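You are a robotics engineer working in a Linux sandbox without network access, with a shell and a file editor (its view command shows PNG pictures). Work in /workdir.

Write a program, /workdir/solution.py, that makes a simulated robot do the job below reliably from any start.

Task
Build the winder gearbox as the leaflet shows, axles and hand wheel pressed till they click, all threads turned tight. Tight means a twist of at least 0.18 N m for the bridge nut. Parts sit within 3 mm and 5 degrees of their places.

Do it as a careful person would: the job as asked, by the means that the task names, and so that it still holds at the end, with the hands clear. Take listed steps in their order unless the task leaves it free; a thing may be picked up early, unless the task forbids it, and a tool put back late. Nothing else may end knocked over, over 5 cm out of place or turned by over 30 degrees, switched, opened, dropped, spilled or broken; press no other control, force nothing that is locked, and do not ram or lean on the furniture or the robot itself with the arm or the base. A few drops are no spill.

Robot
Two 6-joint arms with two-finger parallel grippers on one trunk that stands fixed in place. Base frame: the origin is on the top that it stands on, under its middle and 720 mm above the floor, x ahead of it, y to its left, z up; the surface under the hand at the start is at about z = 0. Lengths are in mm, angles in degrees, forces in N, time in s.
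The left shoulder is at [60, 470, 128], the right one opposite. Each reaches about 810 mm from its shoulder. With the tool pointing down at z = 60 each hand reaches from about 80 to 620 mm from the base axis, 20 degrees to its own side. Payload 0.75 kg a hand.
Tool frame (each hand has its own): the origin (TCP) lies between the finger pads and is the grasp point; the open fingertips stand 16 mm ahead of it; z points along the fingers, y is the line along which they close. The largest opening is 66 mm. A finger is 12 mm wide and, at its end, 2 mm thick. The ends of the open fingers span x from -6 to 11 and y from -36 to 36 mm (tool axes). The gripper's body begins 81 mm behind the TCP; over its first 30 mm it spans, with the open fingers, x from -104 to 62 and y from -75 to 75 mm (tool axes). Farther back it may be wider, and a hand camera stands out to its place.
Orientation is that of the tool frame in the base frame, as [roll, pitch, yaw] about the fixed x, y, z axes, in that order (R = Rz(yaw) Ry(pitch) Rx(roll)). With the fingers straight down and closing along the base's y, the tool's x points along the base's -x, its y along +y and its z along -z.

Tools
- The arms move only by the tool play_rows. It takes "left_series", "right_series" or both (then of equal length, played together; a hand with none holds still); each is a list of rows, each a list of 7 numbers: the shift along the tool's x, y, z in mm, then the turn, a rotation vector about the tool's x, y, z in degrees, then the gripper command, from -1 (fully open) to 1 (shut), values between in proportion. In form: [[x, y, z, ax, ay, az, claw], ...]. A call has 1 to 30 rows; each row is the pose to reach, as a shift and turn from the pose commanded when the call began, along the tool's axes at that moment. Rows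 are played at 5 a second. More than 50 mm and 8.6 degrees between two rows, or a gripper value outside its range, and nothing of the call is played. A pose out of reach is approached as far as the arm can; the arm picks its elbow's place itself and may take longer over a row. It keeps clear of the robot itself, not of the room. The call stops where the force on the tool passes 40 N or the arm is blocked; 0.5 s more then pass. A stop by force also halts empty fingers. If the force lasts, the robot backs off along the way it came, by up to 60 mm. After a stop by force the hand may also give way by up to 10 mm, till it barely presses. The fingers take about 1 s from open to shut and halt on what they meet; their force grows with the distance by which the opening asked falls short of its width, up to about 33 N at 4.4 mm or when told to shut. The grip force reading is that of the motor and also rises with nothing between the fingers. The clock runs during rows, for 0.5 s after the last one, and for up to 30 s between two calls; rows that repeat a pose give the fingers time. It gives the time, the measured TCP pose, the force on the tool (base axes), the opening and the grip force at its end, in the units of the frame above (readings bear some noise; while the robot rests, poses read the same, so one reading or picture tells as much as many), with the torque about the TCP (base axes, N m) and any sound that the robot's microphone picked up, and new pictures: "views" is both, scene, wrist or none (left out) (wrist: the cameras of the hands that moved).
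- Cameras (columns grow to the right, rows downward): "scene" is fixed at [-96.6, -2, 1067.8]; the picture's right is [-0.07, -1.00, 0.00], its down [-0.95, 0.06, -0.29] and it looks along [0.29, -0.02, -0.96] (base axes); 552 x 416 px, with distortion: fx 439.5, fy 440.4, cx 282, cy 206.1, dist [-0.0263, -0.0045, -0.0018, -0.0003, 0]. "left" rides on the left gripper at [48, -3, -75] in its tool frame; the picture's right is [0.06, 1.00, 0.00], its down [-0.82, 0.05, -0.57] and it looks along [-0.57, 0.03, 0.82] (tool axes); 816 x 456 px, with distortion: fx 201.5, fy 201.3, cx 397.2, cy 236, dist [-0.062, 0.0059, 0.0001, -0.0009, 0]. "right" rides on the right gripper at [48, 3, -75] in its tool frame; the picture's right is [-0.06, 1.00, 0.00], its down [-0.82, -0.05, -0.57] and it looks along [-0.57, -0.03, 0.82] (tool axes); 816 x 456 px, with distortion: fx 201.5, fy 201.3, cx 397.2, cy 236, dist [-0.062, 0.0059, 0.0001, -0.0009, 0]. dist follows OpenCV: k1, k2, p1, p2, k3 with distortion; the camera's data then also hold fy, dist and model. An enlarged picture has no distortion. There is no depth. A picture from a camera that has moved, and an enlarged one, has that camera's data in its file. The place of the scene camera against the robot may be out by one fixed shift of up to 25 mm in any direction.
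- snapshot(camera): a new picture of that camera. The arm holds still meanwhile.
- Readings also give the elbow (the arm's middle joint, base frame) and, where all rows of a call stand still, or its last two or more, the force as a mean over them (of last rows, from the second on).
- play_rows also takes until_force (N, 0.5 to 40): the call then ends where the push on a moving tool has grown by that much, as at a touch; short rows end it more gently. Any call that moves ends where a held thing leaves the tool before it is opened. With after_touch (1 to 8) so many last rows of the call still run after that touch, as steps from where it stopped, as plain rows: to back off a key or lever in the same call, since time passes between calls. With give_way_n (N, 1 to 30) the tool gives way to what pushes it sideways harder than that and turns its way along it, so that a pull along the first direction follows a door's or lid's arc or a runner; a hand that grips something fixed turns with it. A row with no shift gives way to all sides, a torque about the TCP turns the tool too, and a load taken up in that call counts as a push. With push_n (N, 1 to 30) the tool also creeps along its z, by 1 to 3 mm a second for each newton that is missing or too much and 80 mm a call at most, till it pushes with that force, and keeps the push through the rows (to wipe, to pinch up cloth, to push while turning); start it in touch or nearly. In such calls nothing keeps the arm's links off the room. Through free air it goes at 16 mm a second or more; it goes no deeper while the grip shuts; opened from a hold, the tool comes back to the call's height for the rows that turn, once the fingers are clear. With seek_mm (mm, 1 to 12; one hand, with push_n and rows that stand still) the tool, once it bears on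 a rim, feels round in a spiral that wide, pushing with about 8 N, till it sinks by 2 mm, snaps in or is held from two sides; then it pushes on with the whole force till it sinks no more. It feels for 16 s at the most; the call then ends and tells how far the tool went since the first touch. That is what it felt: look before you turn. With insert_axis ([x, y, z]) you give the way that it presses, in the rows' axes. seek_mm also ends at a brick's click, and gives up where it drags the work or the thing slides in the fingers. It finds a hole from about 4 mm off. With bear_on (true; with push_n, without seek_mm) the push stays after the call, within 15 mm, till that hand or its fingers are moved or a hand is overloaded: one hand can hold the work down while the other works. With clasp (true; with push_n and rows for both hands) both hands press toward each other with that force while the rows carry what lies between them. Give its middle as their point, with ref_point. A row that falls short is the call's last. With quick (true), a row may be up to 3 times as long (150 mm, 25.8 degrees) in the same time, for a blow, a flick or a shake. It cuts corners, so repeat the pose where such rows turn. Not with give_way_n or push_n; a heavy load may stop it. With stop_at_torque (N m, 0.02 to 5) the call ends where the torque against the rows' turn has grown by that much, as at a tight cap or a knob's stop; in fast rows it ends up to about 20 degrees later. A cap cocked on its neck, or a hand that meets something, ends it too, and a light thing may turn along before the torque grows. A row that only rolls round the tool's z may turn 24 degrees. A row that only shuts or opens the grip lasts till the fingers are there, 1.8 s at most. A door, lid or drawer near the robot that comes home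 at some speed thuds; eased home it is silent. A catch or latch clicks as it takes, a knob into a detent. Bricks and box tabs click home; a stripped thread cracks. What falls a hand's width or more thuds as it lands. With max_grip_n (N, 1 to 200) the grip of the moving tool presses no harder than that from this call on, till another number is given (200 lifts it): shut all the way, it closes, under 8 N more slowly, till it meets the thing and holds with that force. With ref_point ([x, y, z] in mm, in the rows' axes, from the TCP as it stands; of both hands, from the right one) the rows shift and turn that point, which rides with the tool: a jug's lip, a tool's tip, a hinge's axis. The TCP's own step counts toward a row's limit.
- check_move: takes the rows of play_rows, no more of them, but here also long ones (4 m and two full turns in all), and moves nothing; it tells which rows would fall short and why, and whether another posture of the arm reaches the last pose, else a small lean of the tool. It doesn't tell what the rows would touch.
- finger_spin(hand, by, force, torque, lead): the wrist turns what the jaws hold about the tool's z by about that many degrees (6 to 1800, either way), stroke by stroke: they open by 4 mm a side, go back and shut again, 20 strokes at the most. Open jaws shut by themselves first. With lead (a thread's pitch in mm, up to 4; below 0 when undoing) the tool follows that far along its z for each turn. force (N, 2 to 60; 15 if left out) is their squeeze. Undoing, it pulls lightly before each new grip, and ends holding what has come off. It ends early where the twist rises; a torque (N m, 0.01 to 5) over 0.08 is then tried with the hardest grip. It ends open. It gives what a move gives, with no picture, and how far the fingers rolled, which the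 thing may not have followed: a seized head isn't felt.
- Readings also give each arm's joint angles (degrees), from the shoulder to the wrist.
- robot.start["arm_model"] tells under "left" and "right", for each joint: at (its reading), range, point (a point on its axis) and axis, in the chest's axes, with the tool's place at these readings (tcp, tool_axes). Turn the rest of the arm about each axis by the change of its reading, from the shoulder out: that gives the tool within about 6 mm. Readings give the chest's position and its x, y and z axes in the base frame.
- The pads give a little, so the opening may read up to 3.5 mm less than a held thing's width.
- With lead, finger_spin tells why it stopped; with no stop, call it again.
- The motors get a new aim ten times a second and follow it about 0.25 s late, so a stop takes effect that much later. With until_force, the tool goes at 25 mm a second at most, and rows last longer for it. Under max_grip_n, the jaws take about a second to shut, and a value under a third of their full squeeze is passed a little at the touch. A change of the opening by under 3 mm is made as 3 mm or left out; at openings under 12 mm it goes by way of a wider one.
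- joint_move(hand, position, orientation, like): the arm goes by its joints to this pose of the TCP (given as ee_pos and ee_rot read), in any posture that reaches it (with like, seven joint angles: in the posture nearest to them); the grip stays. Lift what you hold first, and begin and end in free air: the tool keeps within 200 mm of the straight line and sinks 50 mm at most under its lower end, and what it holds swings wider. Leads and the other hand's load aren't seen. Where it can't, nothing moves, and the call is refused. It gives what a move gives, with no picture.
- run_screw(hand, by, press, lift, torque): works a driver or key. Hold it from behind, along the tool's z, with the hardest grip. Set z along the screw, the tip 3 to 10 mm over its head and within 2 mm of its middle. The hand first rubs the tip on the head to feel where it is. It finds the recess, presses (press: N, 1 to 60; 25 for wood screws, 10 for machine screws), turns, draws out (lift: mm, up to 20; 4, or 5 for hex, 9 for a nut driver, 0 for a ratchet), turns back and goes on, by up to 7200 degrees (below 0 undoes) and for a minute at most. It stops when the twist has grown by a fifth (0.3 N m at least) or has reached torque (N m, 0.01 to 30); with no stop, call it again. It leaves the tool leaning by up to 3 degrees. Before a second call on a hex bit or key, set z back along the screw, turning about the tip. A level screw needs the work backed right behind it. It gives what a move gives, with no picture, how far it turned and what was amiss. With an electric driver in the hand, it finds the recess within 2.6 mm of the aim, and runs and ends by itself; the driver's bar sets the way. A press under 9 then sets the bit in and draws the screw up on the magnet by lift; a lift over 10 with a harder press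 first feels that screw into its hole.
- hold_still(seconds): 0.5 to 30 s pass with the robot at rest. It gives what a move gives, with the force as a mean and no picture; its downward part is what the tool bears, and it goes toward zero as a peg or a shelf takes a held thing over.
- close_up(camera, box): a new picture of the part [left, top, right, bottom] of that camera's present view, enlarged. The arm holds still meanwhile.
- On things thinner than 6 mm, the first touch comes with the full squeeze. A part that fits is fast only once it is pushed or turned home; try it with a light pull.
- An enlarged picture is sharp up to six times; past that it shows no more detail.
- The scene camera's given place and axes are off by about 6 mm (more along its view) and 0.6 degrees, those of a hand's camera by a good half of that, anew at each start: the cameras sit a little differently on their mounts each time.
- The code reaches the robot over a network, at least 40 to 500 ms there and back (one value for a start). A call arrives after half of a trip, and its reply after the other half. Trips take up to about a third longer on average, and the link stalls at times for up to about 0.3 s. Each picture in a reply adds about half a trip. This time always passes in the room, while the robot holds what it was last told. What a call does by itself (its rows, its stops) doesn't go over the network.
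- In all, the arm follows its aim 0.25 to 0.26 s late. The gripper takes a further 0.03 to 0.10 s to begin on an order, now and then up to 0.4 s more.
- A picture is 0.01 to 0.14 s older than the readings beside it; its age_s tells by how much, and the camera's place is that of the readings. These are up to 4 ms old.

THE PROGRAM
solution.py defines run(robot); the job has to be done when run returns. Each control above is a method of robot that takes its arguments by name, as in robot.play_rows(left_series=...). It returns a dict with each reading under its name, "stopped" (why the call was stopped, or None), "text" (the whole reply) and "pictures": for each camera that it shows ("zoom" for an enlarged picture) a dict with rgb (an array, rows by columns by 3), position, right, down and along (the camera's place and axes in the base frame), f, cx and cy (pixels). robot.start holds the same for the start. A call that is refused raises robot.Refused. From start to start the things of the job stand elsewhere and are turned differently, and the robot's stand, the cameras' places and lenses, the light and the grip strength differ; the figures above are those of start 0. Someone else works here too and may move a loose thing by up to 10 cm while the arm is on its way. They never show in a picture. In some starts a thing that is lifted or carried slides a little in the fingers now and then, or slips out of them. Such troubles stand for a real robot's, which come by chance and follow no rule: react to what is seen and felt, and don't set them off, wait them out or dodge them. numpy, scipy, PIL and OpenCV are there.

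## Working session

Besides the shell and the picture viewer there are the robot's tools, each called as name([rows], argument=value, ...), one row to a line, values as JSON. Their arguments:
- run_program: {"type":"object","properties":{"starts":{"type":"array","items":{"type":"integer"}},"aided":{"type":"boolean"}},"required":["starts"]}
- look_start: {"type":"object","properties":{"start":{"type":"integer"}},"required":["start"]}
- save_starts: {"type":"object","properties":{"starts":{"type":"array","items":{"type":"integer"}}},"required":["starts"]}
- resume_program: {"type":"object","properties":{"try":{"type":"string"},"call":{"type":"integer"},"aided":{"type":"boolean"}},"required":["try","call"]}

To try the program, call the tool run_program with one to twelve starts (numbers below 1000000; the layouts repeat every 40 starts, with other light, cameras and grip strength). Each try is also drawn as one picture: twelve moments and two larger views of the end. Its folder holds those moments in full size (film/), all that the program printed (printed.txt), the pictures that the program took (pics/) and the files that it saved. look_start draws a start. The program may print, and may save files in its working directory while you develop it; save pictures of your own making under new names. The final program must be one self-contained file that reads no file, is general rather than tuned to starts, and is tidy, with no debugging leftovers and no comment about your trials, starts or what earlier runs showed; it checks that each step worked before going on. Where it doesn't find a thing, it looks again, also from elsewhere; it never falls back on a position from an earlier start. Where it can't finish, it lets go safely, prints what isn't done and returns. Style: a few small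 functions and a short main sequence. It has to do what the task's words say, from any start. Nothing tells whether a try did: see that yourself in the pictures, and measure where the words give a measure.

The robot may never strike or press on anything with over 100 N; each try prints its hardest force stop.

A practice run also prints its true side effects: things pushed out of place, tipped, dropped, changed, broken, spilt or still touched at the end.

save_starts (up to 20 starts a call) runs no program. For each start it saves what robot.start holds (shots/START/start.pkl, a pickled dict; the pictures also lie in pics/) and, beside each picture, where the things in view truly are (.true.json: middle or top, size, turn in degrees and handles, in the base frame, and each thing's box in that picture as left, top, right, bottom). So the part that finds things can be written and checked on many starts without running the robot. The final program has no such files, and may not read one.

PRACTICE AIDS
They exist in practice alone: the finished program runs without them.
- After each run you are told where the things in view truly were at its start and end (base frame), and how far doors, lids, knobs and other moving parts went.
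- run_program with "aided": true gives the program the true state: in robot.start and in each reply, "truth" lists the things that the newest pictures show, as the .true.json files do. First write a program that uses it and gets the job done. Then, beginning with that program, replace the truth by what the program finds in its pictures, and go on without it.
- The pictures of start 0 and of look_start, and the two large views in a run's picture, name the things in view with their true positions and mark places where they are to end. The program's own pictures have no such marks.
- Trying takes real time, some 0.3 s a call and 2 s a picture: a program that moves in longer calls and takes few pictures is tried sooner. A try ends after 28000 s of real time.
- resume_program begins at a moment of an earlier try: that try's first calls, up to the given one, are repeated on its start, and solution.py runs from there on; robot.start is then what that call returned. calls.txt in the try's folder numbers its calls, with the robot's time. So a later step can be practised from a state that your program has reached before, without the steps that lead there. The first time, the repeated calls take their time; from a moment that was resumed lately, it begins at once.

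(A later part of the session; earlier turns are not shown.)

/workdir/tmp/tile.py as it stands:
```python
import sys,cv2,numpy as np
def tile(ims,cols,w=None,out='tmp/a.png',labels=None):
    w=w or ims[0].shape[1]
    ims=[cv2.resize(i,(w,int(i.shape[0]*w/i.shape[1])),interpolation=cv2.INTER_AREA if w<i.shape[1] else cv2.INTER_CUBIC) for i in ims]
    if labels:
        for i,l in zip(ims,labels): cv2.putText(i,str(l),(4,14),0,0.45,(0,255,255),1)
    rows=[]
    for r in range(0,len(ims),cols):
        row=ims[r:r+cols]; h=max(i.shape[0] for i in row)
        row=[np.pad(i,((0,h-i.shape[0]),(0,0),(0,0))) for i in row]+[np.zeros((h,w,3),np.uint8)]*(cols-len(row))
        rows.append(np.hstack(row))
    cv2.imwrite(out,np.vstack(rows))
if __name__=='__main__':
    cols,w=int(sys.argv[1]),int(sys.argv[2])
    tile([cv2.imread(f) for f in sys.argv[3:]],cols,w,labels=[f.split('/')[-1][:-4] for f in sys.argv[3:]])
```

```bash
cd /workdir && cat src/g_find.py; cat src/e_cal.py
```

```text
# ---------------------------------------------------------------- finding things

WHITE, TEAL = (1, 1, 1), (0.35, 0.61, 0.61)
PAINTS = {"rack": (0.73, 0.6, 0.45), "bridge": (0.78, 0.2, 0.22), "double gear": (1.03, 0.54, 0.32),
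          "output gear": (0.34, 0.47, 0.83), "hand wheel": TEAL, "input gear": TEAL, "pillar": (0.7, 0.57, 0.27),
          "nut": (0.25, 0.25, 0.25), "long spacer": WHITE, "medium spacer": WHITE, "short spacer": WHITE,
          "axle": (0.7, 0.7, 0.7)}


def best_guess(bench, view, part, moves, turns=(0,), blur=0.5, toll=0):
    """Which of these shifts and turns of a part, with what rides on it, the picture bears out best: (score, pose).

    Each mm of a shift costs the `toll`."""
    family, options = bench.family(part), []
    screens = [thing for thing in bench.things if thing not in family and norm(thing.place - part.place) < 200]
    for turn in turns:
        guess = [Thing(thing.name, part.T @ spin(2, turn) @ inv(part.T) @ thing.T) for thing in family]
        scores = match(view, view.outline(guess, screens * (part is not bench.bed)), moves, blur)
        scores -= toll * norm(moves, axis=1)
        options.append((scores.max(), pose(moves[scores.argmax()]) @ part.T @ spin(2, turn)))
    return max(options, key=first)


def suits(view, part, colours):
    """How well each of these colours suits this part, up to 1."""
    off = np.log(colours / view.white / PAINTS[part.kind])
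    return np.exp(-off.var(-1) / 0.2 ** 2 - off.mean(-1) ** 2 / 1.3 ** 2)


def painted(view, part, T):
    """How well the colour on top of what stands at T suits this part."""
    return suits(view, part, np.median(view.colours(carry(T, part.shape.patch)), axis=0))


def sightings(view, part):
    """Where something of this part's outline and colour shows in the picture, as (score, pose, view)."""
    name, shape, paint, found = part.name, part.shape, np.log(PAINTS[part.kind]), []
    cells, colours = view.plan(shape.face + REST_TOP * (name == "bridge"))
    field = colours @ unit(paint - paint.mean() + 0.001)
    around = square(shape.half[0] + 8)
    bore = norm(around, axis=2) < 2.9
    for yaw in shape.yaws:
        gap = shape.gap(carry(spin(2, -yaw), around + UP * (shape.face - 0.1)))
        outside = (gap > 0) * (gap < 3 + shape.half[1] / 4) * (10 * bore + (name != "nut"))
        scores = resemblance(field, (gap < 0) - outside)
        scores = abs(scores) if name in FALLEN else scores
        if name == "lying axle":
            scores = unrepeated(scores, 70 * spin(2, yaw)[:3, 0])
        for score, place in peaks(cells, scores, 24 if name == "nut" else 8):
            T = pose(place - UP * shape.face, (0, 0, yaw))
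            found.append((score * painted(view, part, T), T, view))
    return found


def slide_along(views, part):
    """Moves a plate along its length, on which its holes repeat, to where the pictures show its colour."""
    x = np.arange(-260, 260)
    line = carry(part.T, np.outer(x, (1, 0, 0)) + UP * part.shape.height)
    shown = np.array([~view.hides(line, []) for view in views])
    scores = np.average([suits(view, part, view.colours(line)) for view in views], axis=0, weights=shown + 1e-9)
    votes = shown.any(0) * np.sign(scores - 0.55 * np.percentile(scores, 90))
    covered = np.convolve(votes, np.ones(int(2 * part.shape.half[0])), "same")
    part.T = part.T @ shift(x[covered >= covered.max() - 1].mean(), 0, 0)


def refine(bench, views, view, part):
    """Fits a roughly placed part to a picture; a plate also to the others, and end for end."""
    plate = isinstance(part.shape, Plate)
    if plate:
        part.T = best_guess(bench, view, part, grid(24, 2), np.arange(-12, 13, 3), 1.2)[1]
        slide_along(views, part)
        view = max(views, key=lambda view: len(view.outline([part])) - norm(view.T[:3, 3] - part.place) / 10)
    part.T = best_guess(bench, view, part, grid(5 + 3 * plate, 0.8), part.shape.turns)[1]
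    if plate:
        ways = [[best_guess(bench, view, part, grid(4, 0.8), [turn])[0] for view in views] for turn in (0, 180)]
        part.T = part.T @ spin(2, 180 * np.sum(ways, axis=1).argmax())


def landed(plate, part, seen):
    """Those of these sightings that may lie nearer to the camera, on top of this plate, moved there."""
    for score, T, view in seen:
        sight = view.T[:3, 3] - carry(T, UP * part.shape.face)
        raised = pose(sight * (plate.place[2] + plate.shape.height) / sight[2]) @ T
        if plate.gap(raised[:3, 3]) < 3:
            yield score, raised, view


def candidates(bench, views, part, name):
    """Poses that the part may have under this name, as (how well all the pictures bear it out, name, pose)."""
    part.take_for(name)
    plate, tried, options = isinstance(part.shape, Plate), [], []
    seen = [sighting for view in views for sighting in sightings(view, part)]
    if part.kind == bench.handled and not plate:
        seen += [sighting for thing in bench.plates() for sighting in landed(thing, part, seen)]
    for score, T, view in sorted(seen, key=first, reverse=True):
        if score < 0.2 or len(tried) == (4 if plate else 32 if name in FALLEN else 16):
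            break
        if all(norm(T[:3, 3] - place) > 4 + 20 * plate for place in tried) and bench.is_free(T[:3, 3]):
            tried.append(T[:3, 3])
            part.T = T
            refine(bench, views, view, part)
            options.append((evidence(bench, views, part) * (0.9 if name in FALLEN else 1), name, part.T))
            part.T = NOWHERE
    return options


def evidence(bench, views, part):
    """How well those pictures that should show the part bear it out, up to 1."""
    scores = [best_guess(bench, view, part, grid(4, 0.8))[0] * painted(view, part, part.T)
              for view in views if not view.hides(carry(part.T, part.shape.patch), []).any()]
    return sum(scores) / (len(scores) + 1)


def find(bench, views, parts, names):
    """Places these like parts, which may go by any of these names; what is in doubt gets a close look."""
    options = [option for name in names for option in candidates(bench, views, parts[0], name)]
    for score, name, T in sorted(options, key=first, reverse=True):
        if parts and score > 0.1 and bench.is_free(T[:3, 3]):
            parts[0].take_for(name)
            parts[0].T, sure = T, score > 0.22 and "spacer" not in name and name not in FALLEN
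            P('found', name, score, T[:3, 3], heading(T[:3, 0]))
            if sure or name in GRIPS and confirm(bench, parts[0]):
                bench.backdrop = max(bench.backdrop, parts[0].place[0] + 38 * (parts.pop(0).kind != bench.handled))
            else:
                parts[0].lose()
    for part in parts:
        part.lose()


def find_in_rack(bench, views, axles):
    """Looks for lost axles in the rack's free holes; returns those still missing."""
    for T in free_holes(bench, bench.rack, 38):
        seen = Thing("axle", T)
        scores = [best_guess(bench, view, seen, grid(3, 0.8))[0] for view in views
                  if len(view.outline([seen], bench.things)) > 100]
        P('rack hole', np.array(scores))
        if axles and sum(scores) > 0.25 * len(scores):
            axles[0].base = bench.rack
            axles.pop(0).T = T
    return axles


def find_bed_again(bench, views):
    """Looks whether the bed has been pushed from its place."""
    bed, before = bench.bed, bench.bed.T
    view = max(views, key=lambda view: len(view.outline([bed])))
    there = best_guess(bench, view, bed, grid(5, 0.8), (-0.5, 0, 0.5))[0]
    P('bed there', there)
    if there < 0.7:
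        bed.T = best_guess(bench, view, bed, grid(112, 4), np.arange(-45, 46, 3), 2.5)[1]
        score, T = best_guess(bench, view, bed, grid(6, 0.8), np.arange(-2, 2.1, 0.5))
        P('bed elsewhere', score, untwist(inv(before) @ T))
        bed.T = T if score > max(0.3, there + 0.1) else before


def survey(bench):
    """Finds the bed and all that stands loose on the table; the kind of part that was in hand last may have fallen."""
    views, parts = list(bench.tour()), [thing for thing in bench.things if thing.base is None and thing is not bench.bed]
    find_bed_again(bench, views)
    if any(map(bench.held, bench.arms)):
        return
    rack, stood = bench.rack, bench.rack.T
    for part in parts:
        part.lose()
    for kind in sorted(PAINTS, key=lambda kind: kind == bench.handled):
        missing = [part for part in parts if part.kind == kind]
        names = [kind] * (kind != "axle") + [name for name in FALLEN if name.endswith(kind) and kind == bench.handled]
        if kind == "axle" and missing:
            missing = find_in_rack(bench, views, missing)
        if missing:
            find(bench, views, missing, names)
        if kind == "rack":
            rack.T = stood if rack.lost else rack.T @ spin(2, 180 * (rack.T[:3, 0] @ stood[:3, 0] < 0))
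    bench.rests += [Thing("rest", part.T @ shift(0, 0, -REST_TOP)) for part in parts if part.name == "bridge"]


def confirm(bench, part):
    """Looks at a part from close by and from two sides, which shows whether it has the right height."""
    move, rays, top = best_move(bench, part, part.T, part.T, LEANS), [], part.place[2] + part.shape.height
    if move.cost > 30:
        return False
    arm, inward = move.arm, WORK_MIDDLE * [1, move.arm.side, 0] - part.place
    hover(bench, move, part)
    aside = min((pose(unit(inward) * 20) @ arm.T @ shift(0, y, 0) for y in (-90, 90)),
                key=lambda T: min(strain(T, arm.side), 9) + crowding(clearance(T, arm.width, TRUNK, bench.backdrop)))
    for _ in range(2):
        if rays:
            arm.glide(aside, step=25, rest=4)
        if not locate(bench, arm, part, 12):
            return False
        rays.append((carry(arm.T, arm.mount[:3, 3]), part.place + UP * part.shape.height))
    (eye, seen), (other_eye, other_seen) = rays
    along = np.linalg.lstsq(np.c_[seen - eye, other_eye - other_seen], other_eye - eye, rcond=None)[0][0]
    meeting = eye + along * (seen - eye)
    P('confirm', meeting - UP * top)
    part.T = pose(meeting - UP * part.shape.height - part.place) @ part.T
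    return -4.5 < meeting[2] - top < (28 if part.kind == bench.handled else 4.5)


def settle(bench, view, part, reach):
    """Fits a part that stands within `reach` of its place to a picture; returns whether it is there."""
    before, part.T = part.T, best_guess(bench, view, part, grid(reach, 0.8), part.shape.turns)[1]
    edges = view.outline(bench.family(part), bench.things)
    T, share = fit(view, part.T, edges, np.array([3, 3, 1, 0.3, 0.3, 3]), (1, 0.6, 0.4))
    part.T = pose(T[:3, 3], (0, 0, heading(T[:3, 0]))) if share > 0.25 else before
    return share > 0.25


def locate(bench, arm, part, reach):
    """Looks for a part near its place; an axle, whose ends hardly show, is found by what it stands in."""
    view = arm.look(part.cage(reach + 3))
    if part.name == "axle":
        return settle(bench, view, part.base, reach) and settle(bench, view, part, 0.8)
    return settle(bench, view, part, reach)


def support(view, things, screens=()):
    """How well the picture bears out that these things stand where they are thought to, up to 1."""
    return match(view, view.outline(things, screens), np.zeros((1, 3)), 0.4)[0]


def see_bed(bench, view):
    """Finds the bed afresh in this picture."""
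    bed, options = bench.bed, []
    before = bed.T
    for reach, turns in ((0, [0]), (12, [0]), (16, range(-4, 5))):
        bed.T = best_guess(bench, view, bed, grid(reach, 1), turns, toll=0.008)[1]
        edges = view.outline(bench.family(bed), bench.things)
        bed.T = fit(view, bed.T, edges, np.array([2, 2, 0.5, 0.1, 0.1, 0.5]), (2.5, 1.5, 1, 0.6, 0.4))[0]
        options.append((support(view, bench.family(bed), bench.things), bed.T))
        bed.T = before
        if options[-1][0] > (0.45 if reach else 0.7):
            break
    score, T = max(options, key=first)
    P('  bed', score)
    if score < 0.3:
        raise Trouble("the bed is not where it was")
    bed.T = T


def see_held(view, part):
    """Checks how the part sits in the fingers, between which it may have slid, tipped or turned.

    A shift along the line of sight hardly shows, so it takes the strongest evidence; a rod's tilt shows at its ends."""
    hand, options = part.base.T, []
    before = part.at
    moves = np.array(list(product(np.arange(-7, 7.1, 0.5), [0], range(-9, 10)))) @ hand[:3, :3].T
    costs = norm(moves, axis=1) / 33 + (moves @ unit(part.place - view.T[:3, 3]) / 12) ** 2
    costs *= 1 if part.name in ("axle", "nut", "short spacer") else 0.25
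    tilts = range(-42, 43, 3) if part.name == "axle" else range(-15, 16, 3)
    for tilt, turn in product(tilts, part.shape.turns if part.shape.toothed else [0]):
        tipped = hand @ pose(TIP, (0, tilt, 0)) @ pose(-TIP) @ part.at @ spin(2, turn)
        edges = view.outline([Thing(part.name, tipped)])
        heights = carry(inv(tipped), edges[:, :3])[:, 2]
        ends = edges[(heights < 1.3) | (heights > 63.9)]
        scores = match(view, np.vstack([edges] + [ends] * 6 * (part.name in ("pillar", "axle"))), moves, 0.4) - costs
        options.append((scores.max() - min(abs(tilt) / 50, 0.15 + abs(tilt) / 200), pose(moves[scores.argmax()]) @ tipped))
    score, T = max(options, key=first)
    part.T = fit(view, T, view.outline([Thing(part.name, T)]), np.array([0.5, 0.5, 0.2, 0.3, 0.3, 3]), (0.8, 0.6, 0.4))[0]
    P('held', support(view, [part]), score, untwist(part.at @ inv(before))[3:], (part.at - before)[:3, 3])
    mark(view, view.outline([part]), 'held')


def see_slide(view, part):
    """Checks how far a softly held part has been pushed up between the fingers."""
    moves = np.outer(np.arange(10), part.T[:3, 2])
    scores = match(view, view.outline([part]), moves, 0.4)
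    P('slide', scores)
    part.T = pose(moves[scores.argmax()]) @ part.T


def see_top(bench, view, part):
    """Finds the top of a standing axle, which leans till it has clicked: (score, how far off its place)."""
    edges, moves = view.outline([part], bench.others(part)), grid(8, 0.4)
    edges = edges[edges[:, 2] > part.place[2] + part.shape.height - 8]
    return max(zip(match(view, edges, moves, 0.4) - norm(moves, axis=1) / 100, moves), key=first)


def see_from_side(bench, arm):
    """Finds the bed from beside the input gear; returns how high above its seat that gear's teal begins."""
    x = LEAFLET[0].x
    view = arm.look(carry(bench.bed.T, list(product((x - 70, x + 120), [0], (-15, 75)))))
    see_bed(bench, view)
    foot, heights = carry(bench.bed.T, (x, 0, BED_TOP)), np.arange(2, 46)
    front = foot + 12 * unit((view.T[:3, 3] - foot) * [1, 1, 0]) + UP * heights[:, None]
    red, green, _ = (view.colours(front) / view.white).T
    teal = green > 1.3 * red
    height = heights[np.argmax(np.cumsum(teal[::-1] - 0.5)[::-1])]
    mark(view, np.vstack([view.outline(bench.family(bench.bed), bench.things)[:, :3], front[teal]]), 'side')
    P('RES side', 'tip', carry(inv(bench.bed.T), carry(arm.T, TIP)) - (x, 0, 0), 'w', arm.width, 'gear', height)
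    return height


def see_seated(bench, arm, part):
    """Checks that the part just let go stands on its seat, and notes how its teeth stand."""
    view = arm.look(part.cage(30))
    see_bed(bench, view)
    score, T = best_guess(bench, view, part, grid(1 + 1.5 * part.shape.toothed, 0.5), part.shape.turns, 0.4)
    if part.name == "axle":
        score = arm.snapped + see_top(bench, view, part)[0]
    P('seated', score)
    if score < 0.25:
        part.lose()
        raise Trouble(f"the {part.name} is not on its seat")
    if part.shape.toothed:
        see_teeth(bench, view, part, T)


def see_teeth(bench, view, part, T):
    """Notes how the teeth of a seated part stand that shows at about T."""
    def teeth(turn):
        edges = view.outline([Thing(part.name, T @ spin(2, turn))], bench.others(part))
        return edges[norm(edges[:, :2] - T[:2, 3], axis=1) > 8]

    turn = max(np.arange(0, 30, 2.5), key=lambda turn: match(view, teeth(turn), grid(1.5, 0.5), 0.4).max())
    T = fit(view, T @ spin(2, turn), teeth(turn), np.array([1, 1, 0.5, 0.5, 0.5, 5]), (1, 0.6, 0.4))[0]
    part.T = pose(part.place, (0, 0, heading(T[:3, 0])))


# ---------------------------------------------------------------- calibration

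Sight = namedtuple("Sight", "arm q view points uv normal")


def adjust(arms, bed, sights):
    """Fits both arms' faults and the bed's place to what was seen of the bed."""
    doubt, yaw = np.tile([1.8] * 6 + [0.4] * 3 + [0.25] * 3, 2), heading(bed.T[:3, 0])

    def misfit(x):
        B, off = pose((*x[24:26], 0), (0, 0, x[26])), []
        for s in sights:
            camera = s.arm.tool(s.q, x[:12] if s.arm is arms[0] else x[12:24]) @ s.arm.mount
            off.append(((s.view.pixels(carry(B, s.points), camera) - s.uv) * s.normal).sum(1))
        return np.r_[np.concatenate(off), 0.6 * x[:24] / doubt, 0.1 * (x[26] - yaw)]

    count = sum(len(s.uv) for s in sights)
    x = np.r_[arms[0].fault, arms[1].fault, bed.T[:2, 3], yaw]
    x = least_squares(misfit, x, loss=lambda z: lenient(z, count), f_scale=max(0.3, 40 / count), max_nfev=25).x
    arms[0].fault, arms[1].fault, bed.at = x[:12], x[12:24], pose((*x[24:26], 0), (0, 0, x[26]))
    for s in sights:
        s.view.fingers.at = s.arm.tool(s.q, s.arm.fault)
        s.view.T = s.view.fingers.at @ s.arm.mount


def find_rings(view):
    """The middles of the bed's teal and blue rings, as far as they show, by their x on the bed."""
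    inner, ring, outer = (np.exp(-(norm(square(26), axis=2) - radius) ** 2 / 4) for radius in (11, 15.5, 20))
    cells, colours = view.plan(BED_TOP)
    scores = np.minimum(*(resemblance(colours @ (-1, 0.5, 0.5), ring - beside) for beside in (inner, outer)))
    found, rim = {}, circle(15.5, 0)[:, :3]
    for score, place in peaks(cells, scores, 3):
        on, within = np.log(view.sample(view.pixels(np.array([place + rim, place + 0.65 * rim]))))
        red, green, blue = np.median(np.nan_to_num(on - within), axis=0)
        if score > 0.55 and blue - red > 0.2:
            found.setdefault(2 * PITCH * (1 if blue - green > 0.3 * (blue - red) else -1), place)
    P('rings', list(found))
    return found


def find_bed(bench):
    """Places the bed roughly, by its two rings."""
    rings = {}
    for view in bench.tour():
        rings.update(find_rings(view))
        if len(rings) == 2:
            teal, blue = (rings[x] for x in sorted(rings))
            bench.bed.at = pose((teal + blue) / 2 * [1, 1, 0], (0, 0, heading(blue - teal)))
            return
    raise Trouble("the bed is not to be seen")


def calibrate(bench):
    """Looks at the bed from many postures to learn where the hands truly are."""
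    bed, sights = bench.bed, []
    for arm in bench.arms:
        arm.fault = np.zeros(12)
    find_bed(bench)
    for arm in bench.arms:
        bench.make_way(arm)
        for back, height, roll, lean in ((70, 200, 0, 0), (40, 150, 70, 0), (40, 150, -70, 0), (160, 130, 0, 25),
                                         (0, 210, 140 * arm.side, 0)):
            away = (bed.place - SHOULDER * [1, arm.side, 0]) * [1, 1, 0]
            place = bed.place - unit(away) * max(back, norm(away) - 500) + UP * height
            place[0] = min(place[0], 330)
            arm.travel(downward(place, heading(away) + 180 + roll, lean), rest=4)
            if not arm.fingers_seen:
                arm.find_fingers()
            view = arm.look(bed.cage(25))
            rings = find_rings(view)
            if rings:
                points, seen = np.repeat([[(x, 0, BED_TOP) for x in rings], list(rings.values())], 2, axis=1)
                normals = np.tile(np.eye(2), (len(rings), 1)) * norm(seen[0] - view.T[:3, 3]) / view.f[0]
                sights.append(Sight(arm, arm.q, view, points, view.pixels(seen), normals))
                adjust(bench.arms, bed, sights)
    for reach in (2.5, 1.5, 1.0, 0.7) if sights else ():
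        for i, s in enumerate(sights):
            edges = s.view.outline([bed], bench.things)
            sights[i] = Sight(*s[:3], carry(inv(bed.T), edges[:, :3]), *trace(s.view, edges, reach))
        adjust(bench.arms, bed, sights)
    P('calibrated', np.array([support(s.view, [bed]) for s in sights]), bench.arms[0].fault[:6], bench.arms[1].fault[:6], untwist(bed.T))
    if any(sum(s.arm is arm and support(s.view, [bed]) > 0.3 for s in sights) < 3 for arm in bench.arms):
        raise Trouble("the hands' pictures of the bed do not agree")
    bench.calibrated = True
```

```bash
cd /workdir && ls runs/099_start67/pics/*.png | head -60 | tr '\n' ' '; python3 tmp/tile.py 4 480 $(ls runs/099_start67/pics/*zoom.png | sed -n 1,32p)
```

```text
runs/099_start67/pics/000_left.png runs/099_start67/pics/000_right.png runs/099_start67/pics/000_scene.png runs/099_start67/pics/006_zoom.png runs/099_start67/pics/009_zoom.png runs/099_start67/pics/010_zoom.png runs/099_start67/pics/013_zoom.png runs/099_start67/pics/017_zoom.png runs/099_start67/pics/020_zoom.png runs/099_start67/pics/024_zoom.png runs/099_start67/pics/030_zoom.png runs/099_start67/pics/031_zoom.png runs/099_start67/pics/034_zoom.png runs/099_start67/pics/038_zoom.png runs/099_start67/pics/041_zoom.png runs/099_start67/pics/045_zoom.png runs/099_start67/pics/052_zoom.png runs/099_start67/pics/054_zoom.png runs/099_start67/pics/057_zoom.png runs/099_start67/pics/059_zoom.png runs/099_start67/pics/062_zoom.png runs/099_start67/pics/067_zoom.png runs/099_start67/pics/069_zoom.png runs/099_start67/pics/071_zoom.png runs/099_start67/pics/074_zoom.png runs/099_start67/pics/077_zoom.png runs/099_start67/pics/082_zoom.png runs/099_start67/pics/084_zoom.png runs/099_start67/pics/087_zoom.png runs/099_start67/pics/089_zoom.png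 runs/099_start67/pics/091_zoom.png runs/099_start67/pics/093_zoom.png runs/099_start67/pics/097_zoom.png runs/099_start67/pics/099_zoom.png runs/099_start67/pics/1000_zoom.png runs/099_start67/pics/1011_zoom.png runs/099_start67/pics/1020_zoom.png runs/099_start67/pics/1033_zoom.png runs/099_start67/pics/1038_zoom.png runs/099_start67/pics/1049_zoom.png runs/099_start67/pics/1058_zoom.png runs/099_start67/pics/1060_zoom.png runs/099_start67/pics/1062_zoom.png runs/099_start67/pics/1064_zoom.png runs/099_start67/pics/1066_zoom.png runs/099_start67/pics/1072_zoom.png runs/099_start67/pics/1083_zoom.png runs/099_start67/pics/1093_zoom.png runs/099_start67/pics/109_zoom.png runs/099_start67/pics/1104_zoom.png runs/099_start67/pics/1109_zoom.png runs/099_start67/pics/1129_zoom.png runs/099_start67/pics/1139_zoom.png runs/099_start67/pics/1146_zoom.png runs/099_start67/pics/1154_zoom.png runs/099_start67/pics/115_zoom.png runs/099_start67/pics/1160_zoom.png runs/099_start67/pics/1168_zoom.png runs/099_start67/pics/1170_zoom.png runs/099_start67/pics/1172_zoom.png 
```

View /workdir/tmp/a.png

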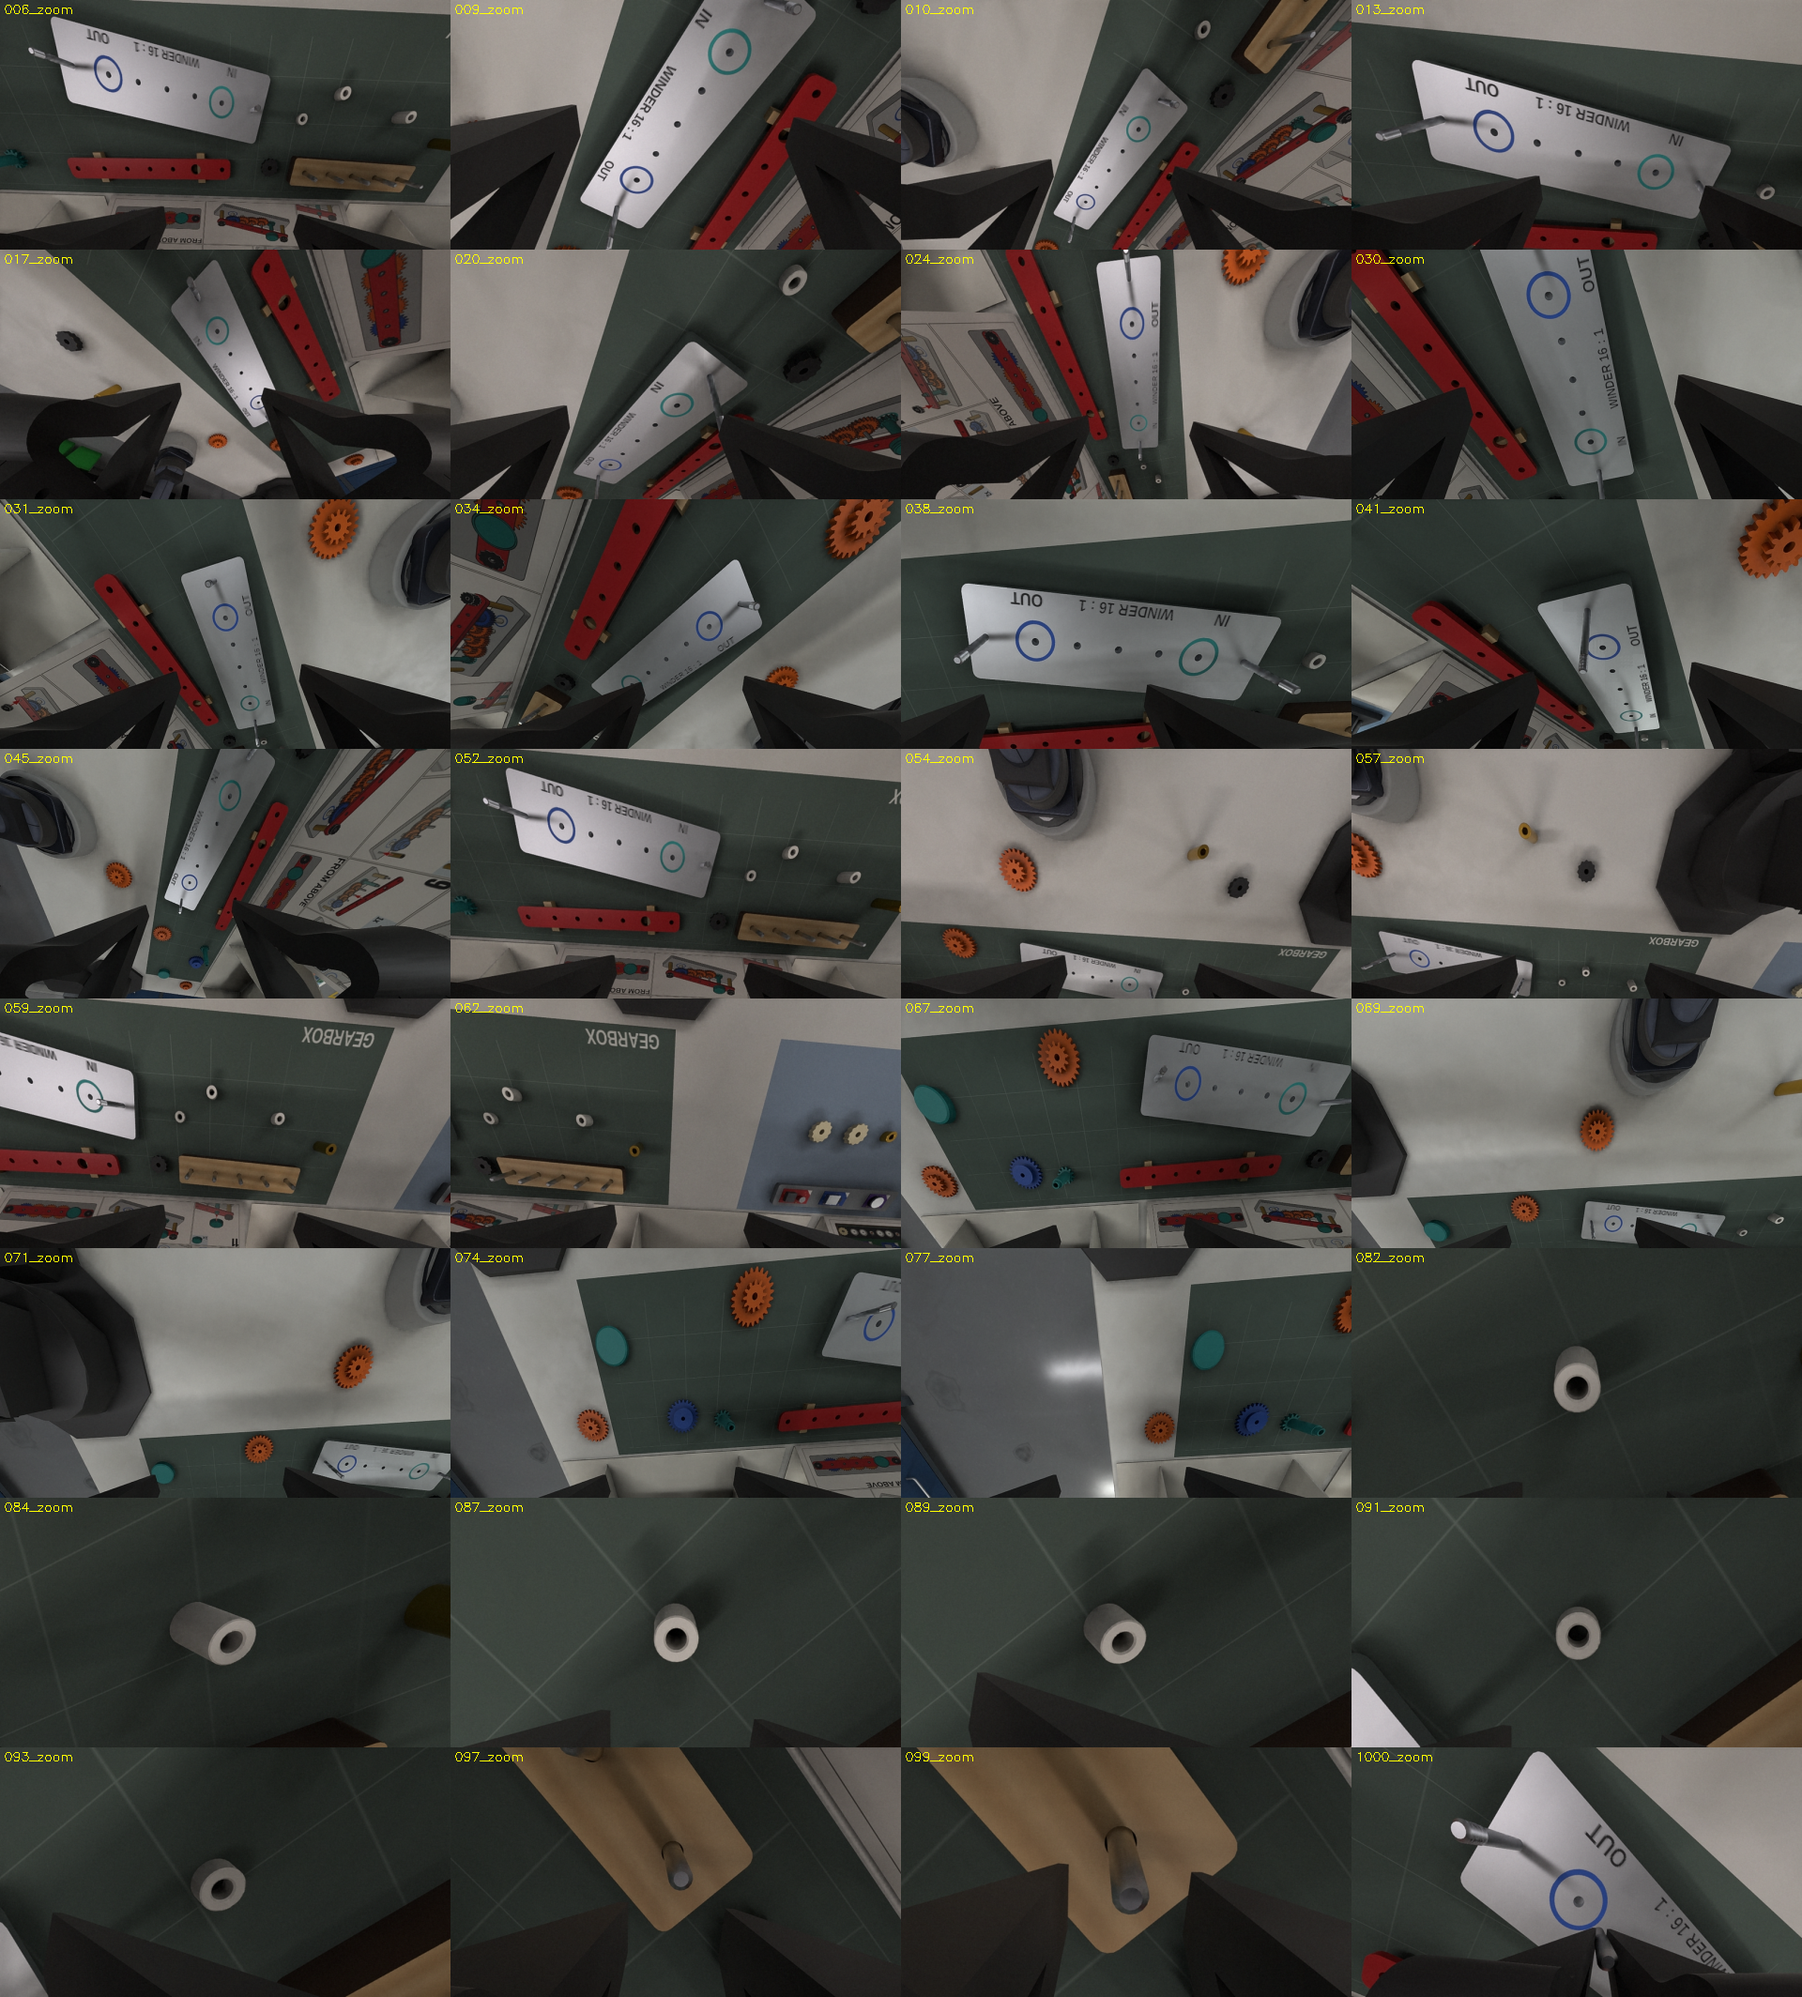

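```bash
cd /workdir && ls runs/099_start67/pics/*zoom.png | awk -F/ '{print $4}' | sort -n | sed -n 30,52p | tr '\n' ' '; python3 tmp/tile.py 3 620 $(ls runs/099_start67/pics/ | grep zoom.png | sort -n | sed -n 32,43p | sed 's#^#runs/099_start67/pics/#')
```

```text
097_zoom.png 099_zoom.png 109_zoom.png 115_zoom.png 123_zoom.png 139_zoom.png 152_zoom.png 162_zoom.png 166_zoom.png 174_zoom.png 180_zoom.png 188_zoom.png 203_zoom.png 205_zoom.png 207_zoom.png 209_zoom.png 211_zoom.png 217_zoom.png 226_zoom.png 232_zoom.png 243_zoom.png 248_zoom.png 262_zoom.png 
```

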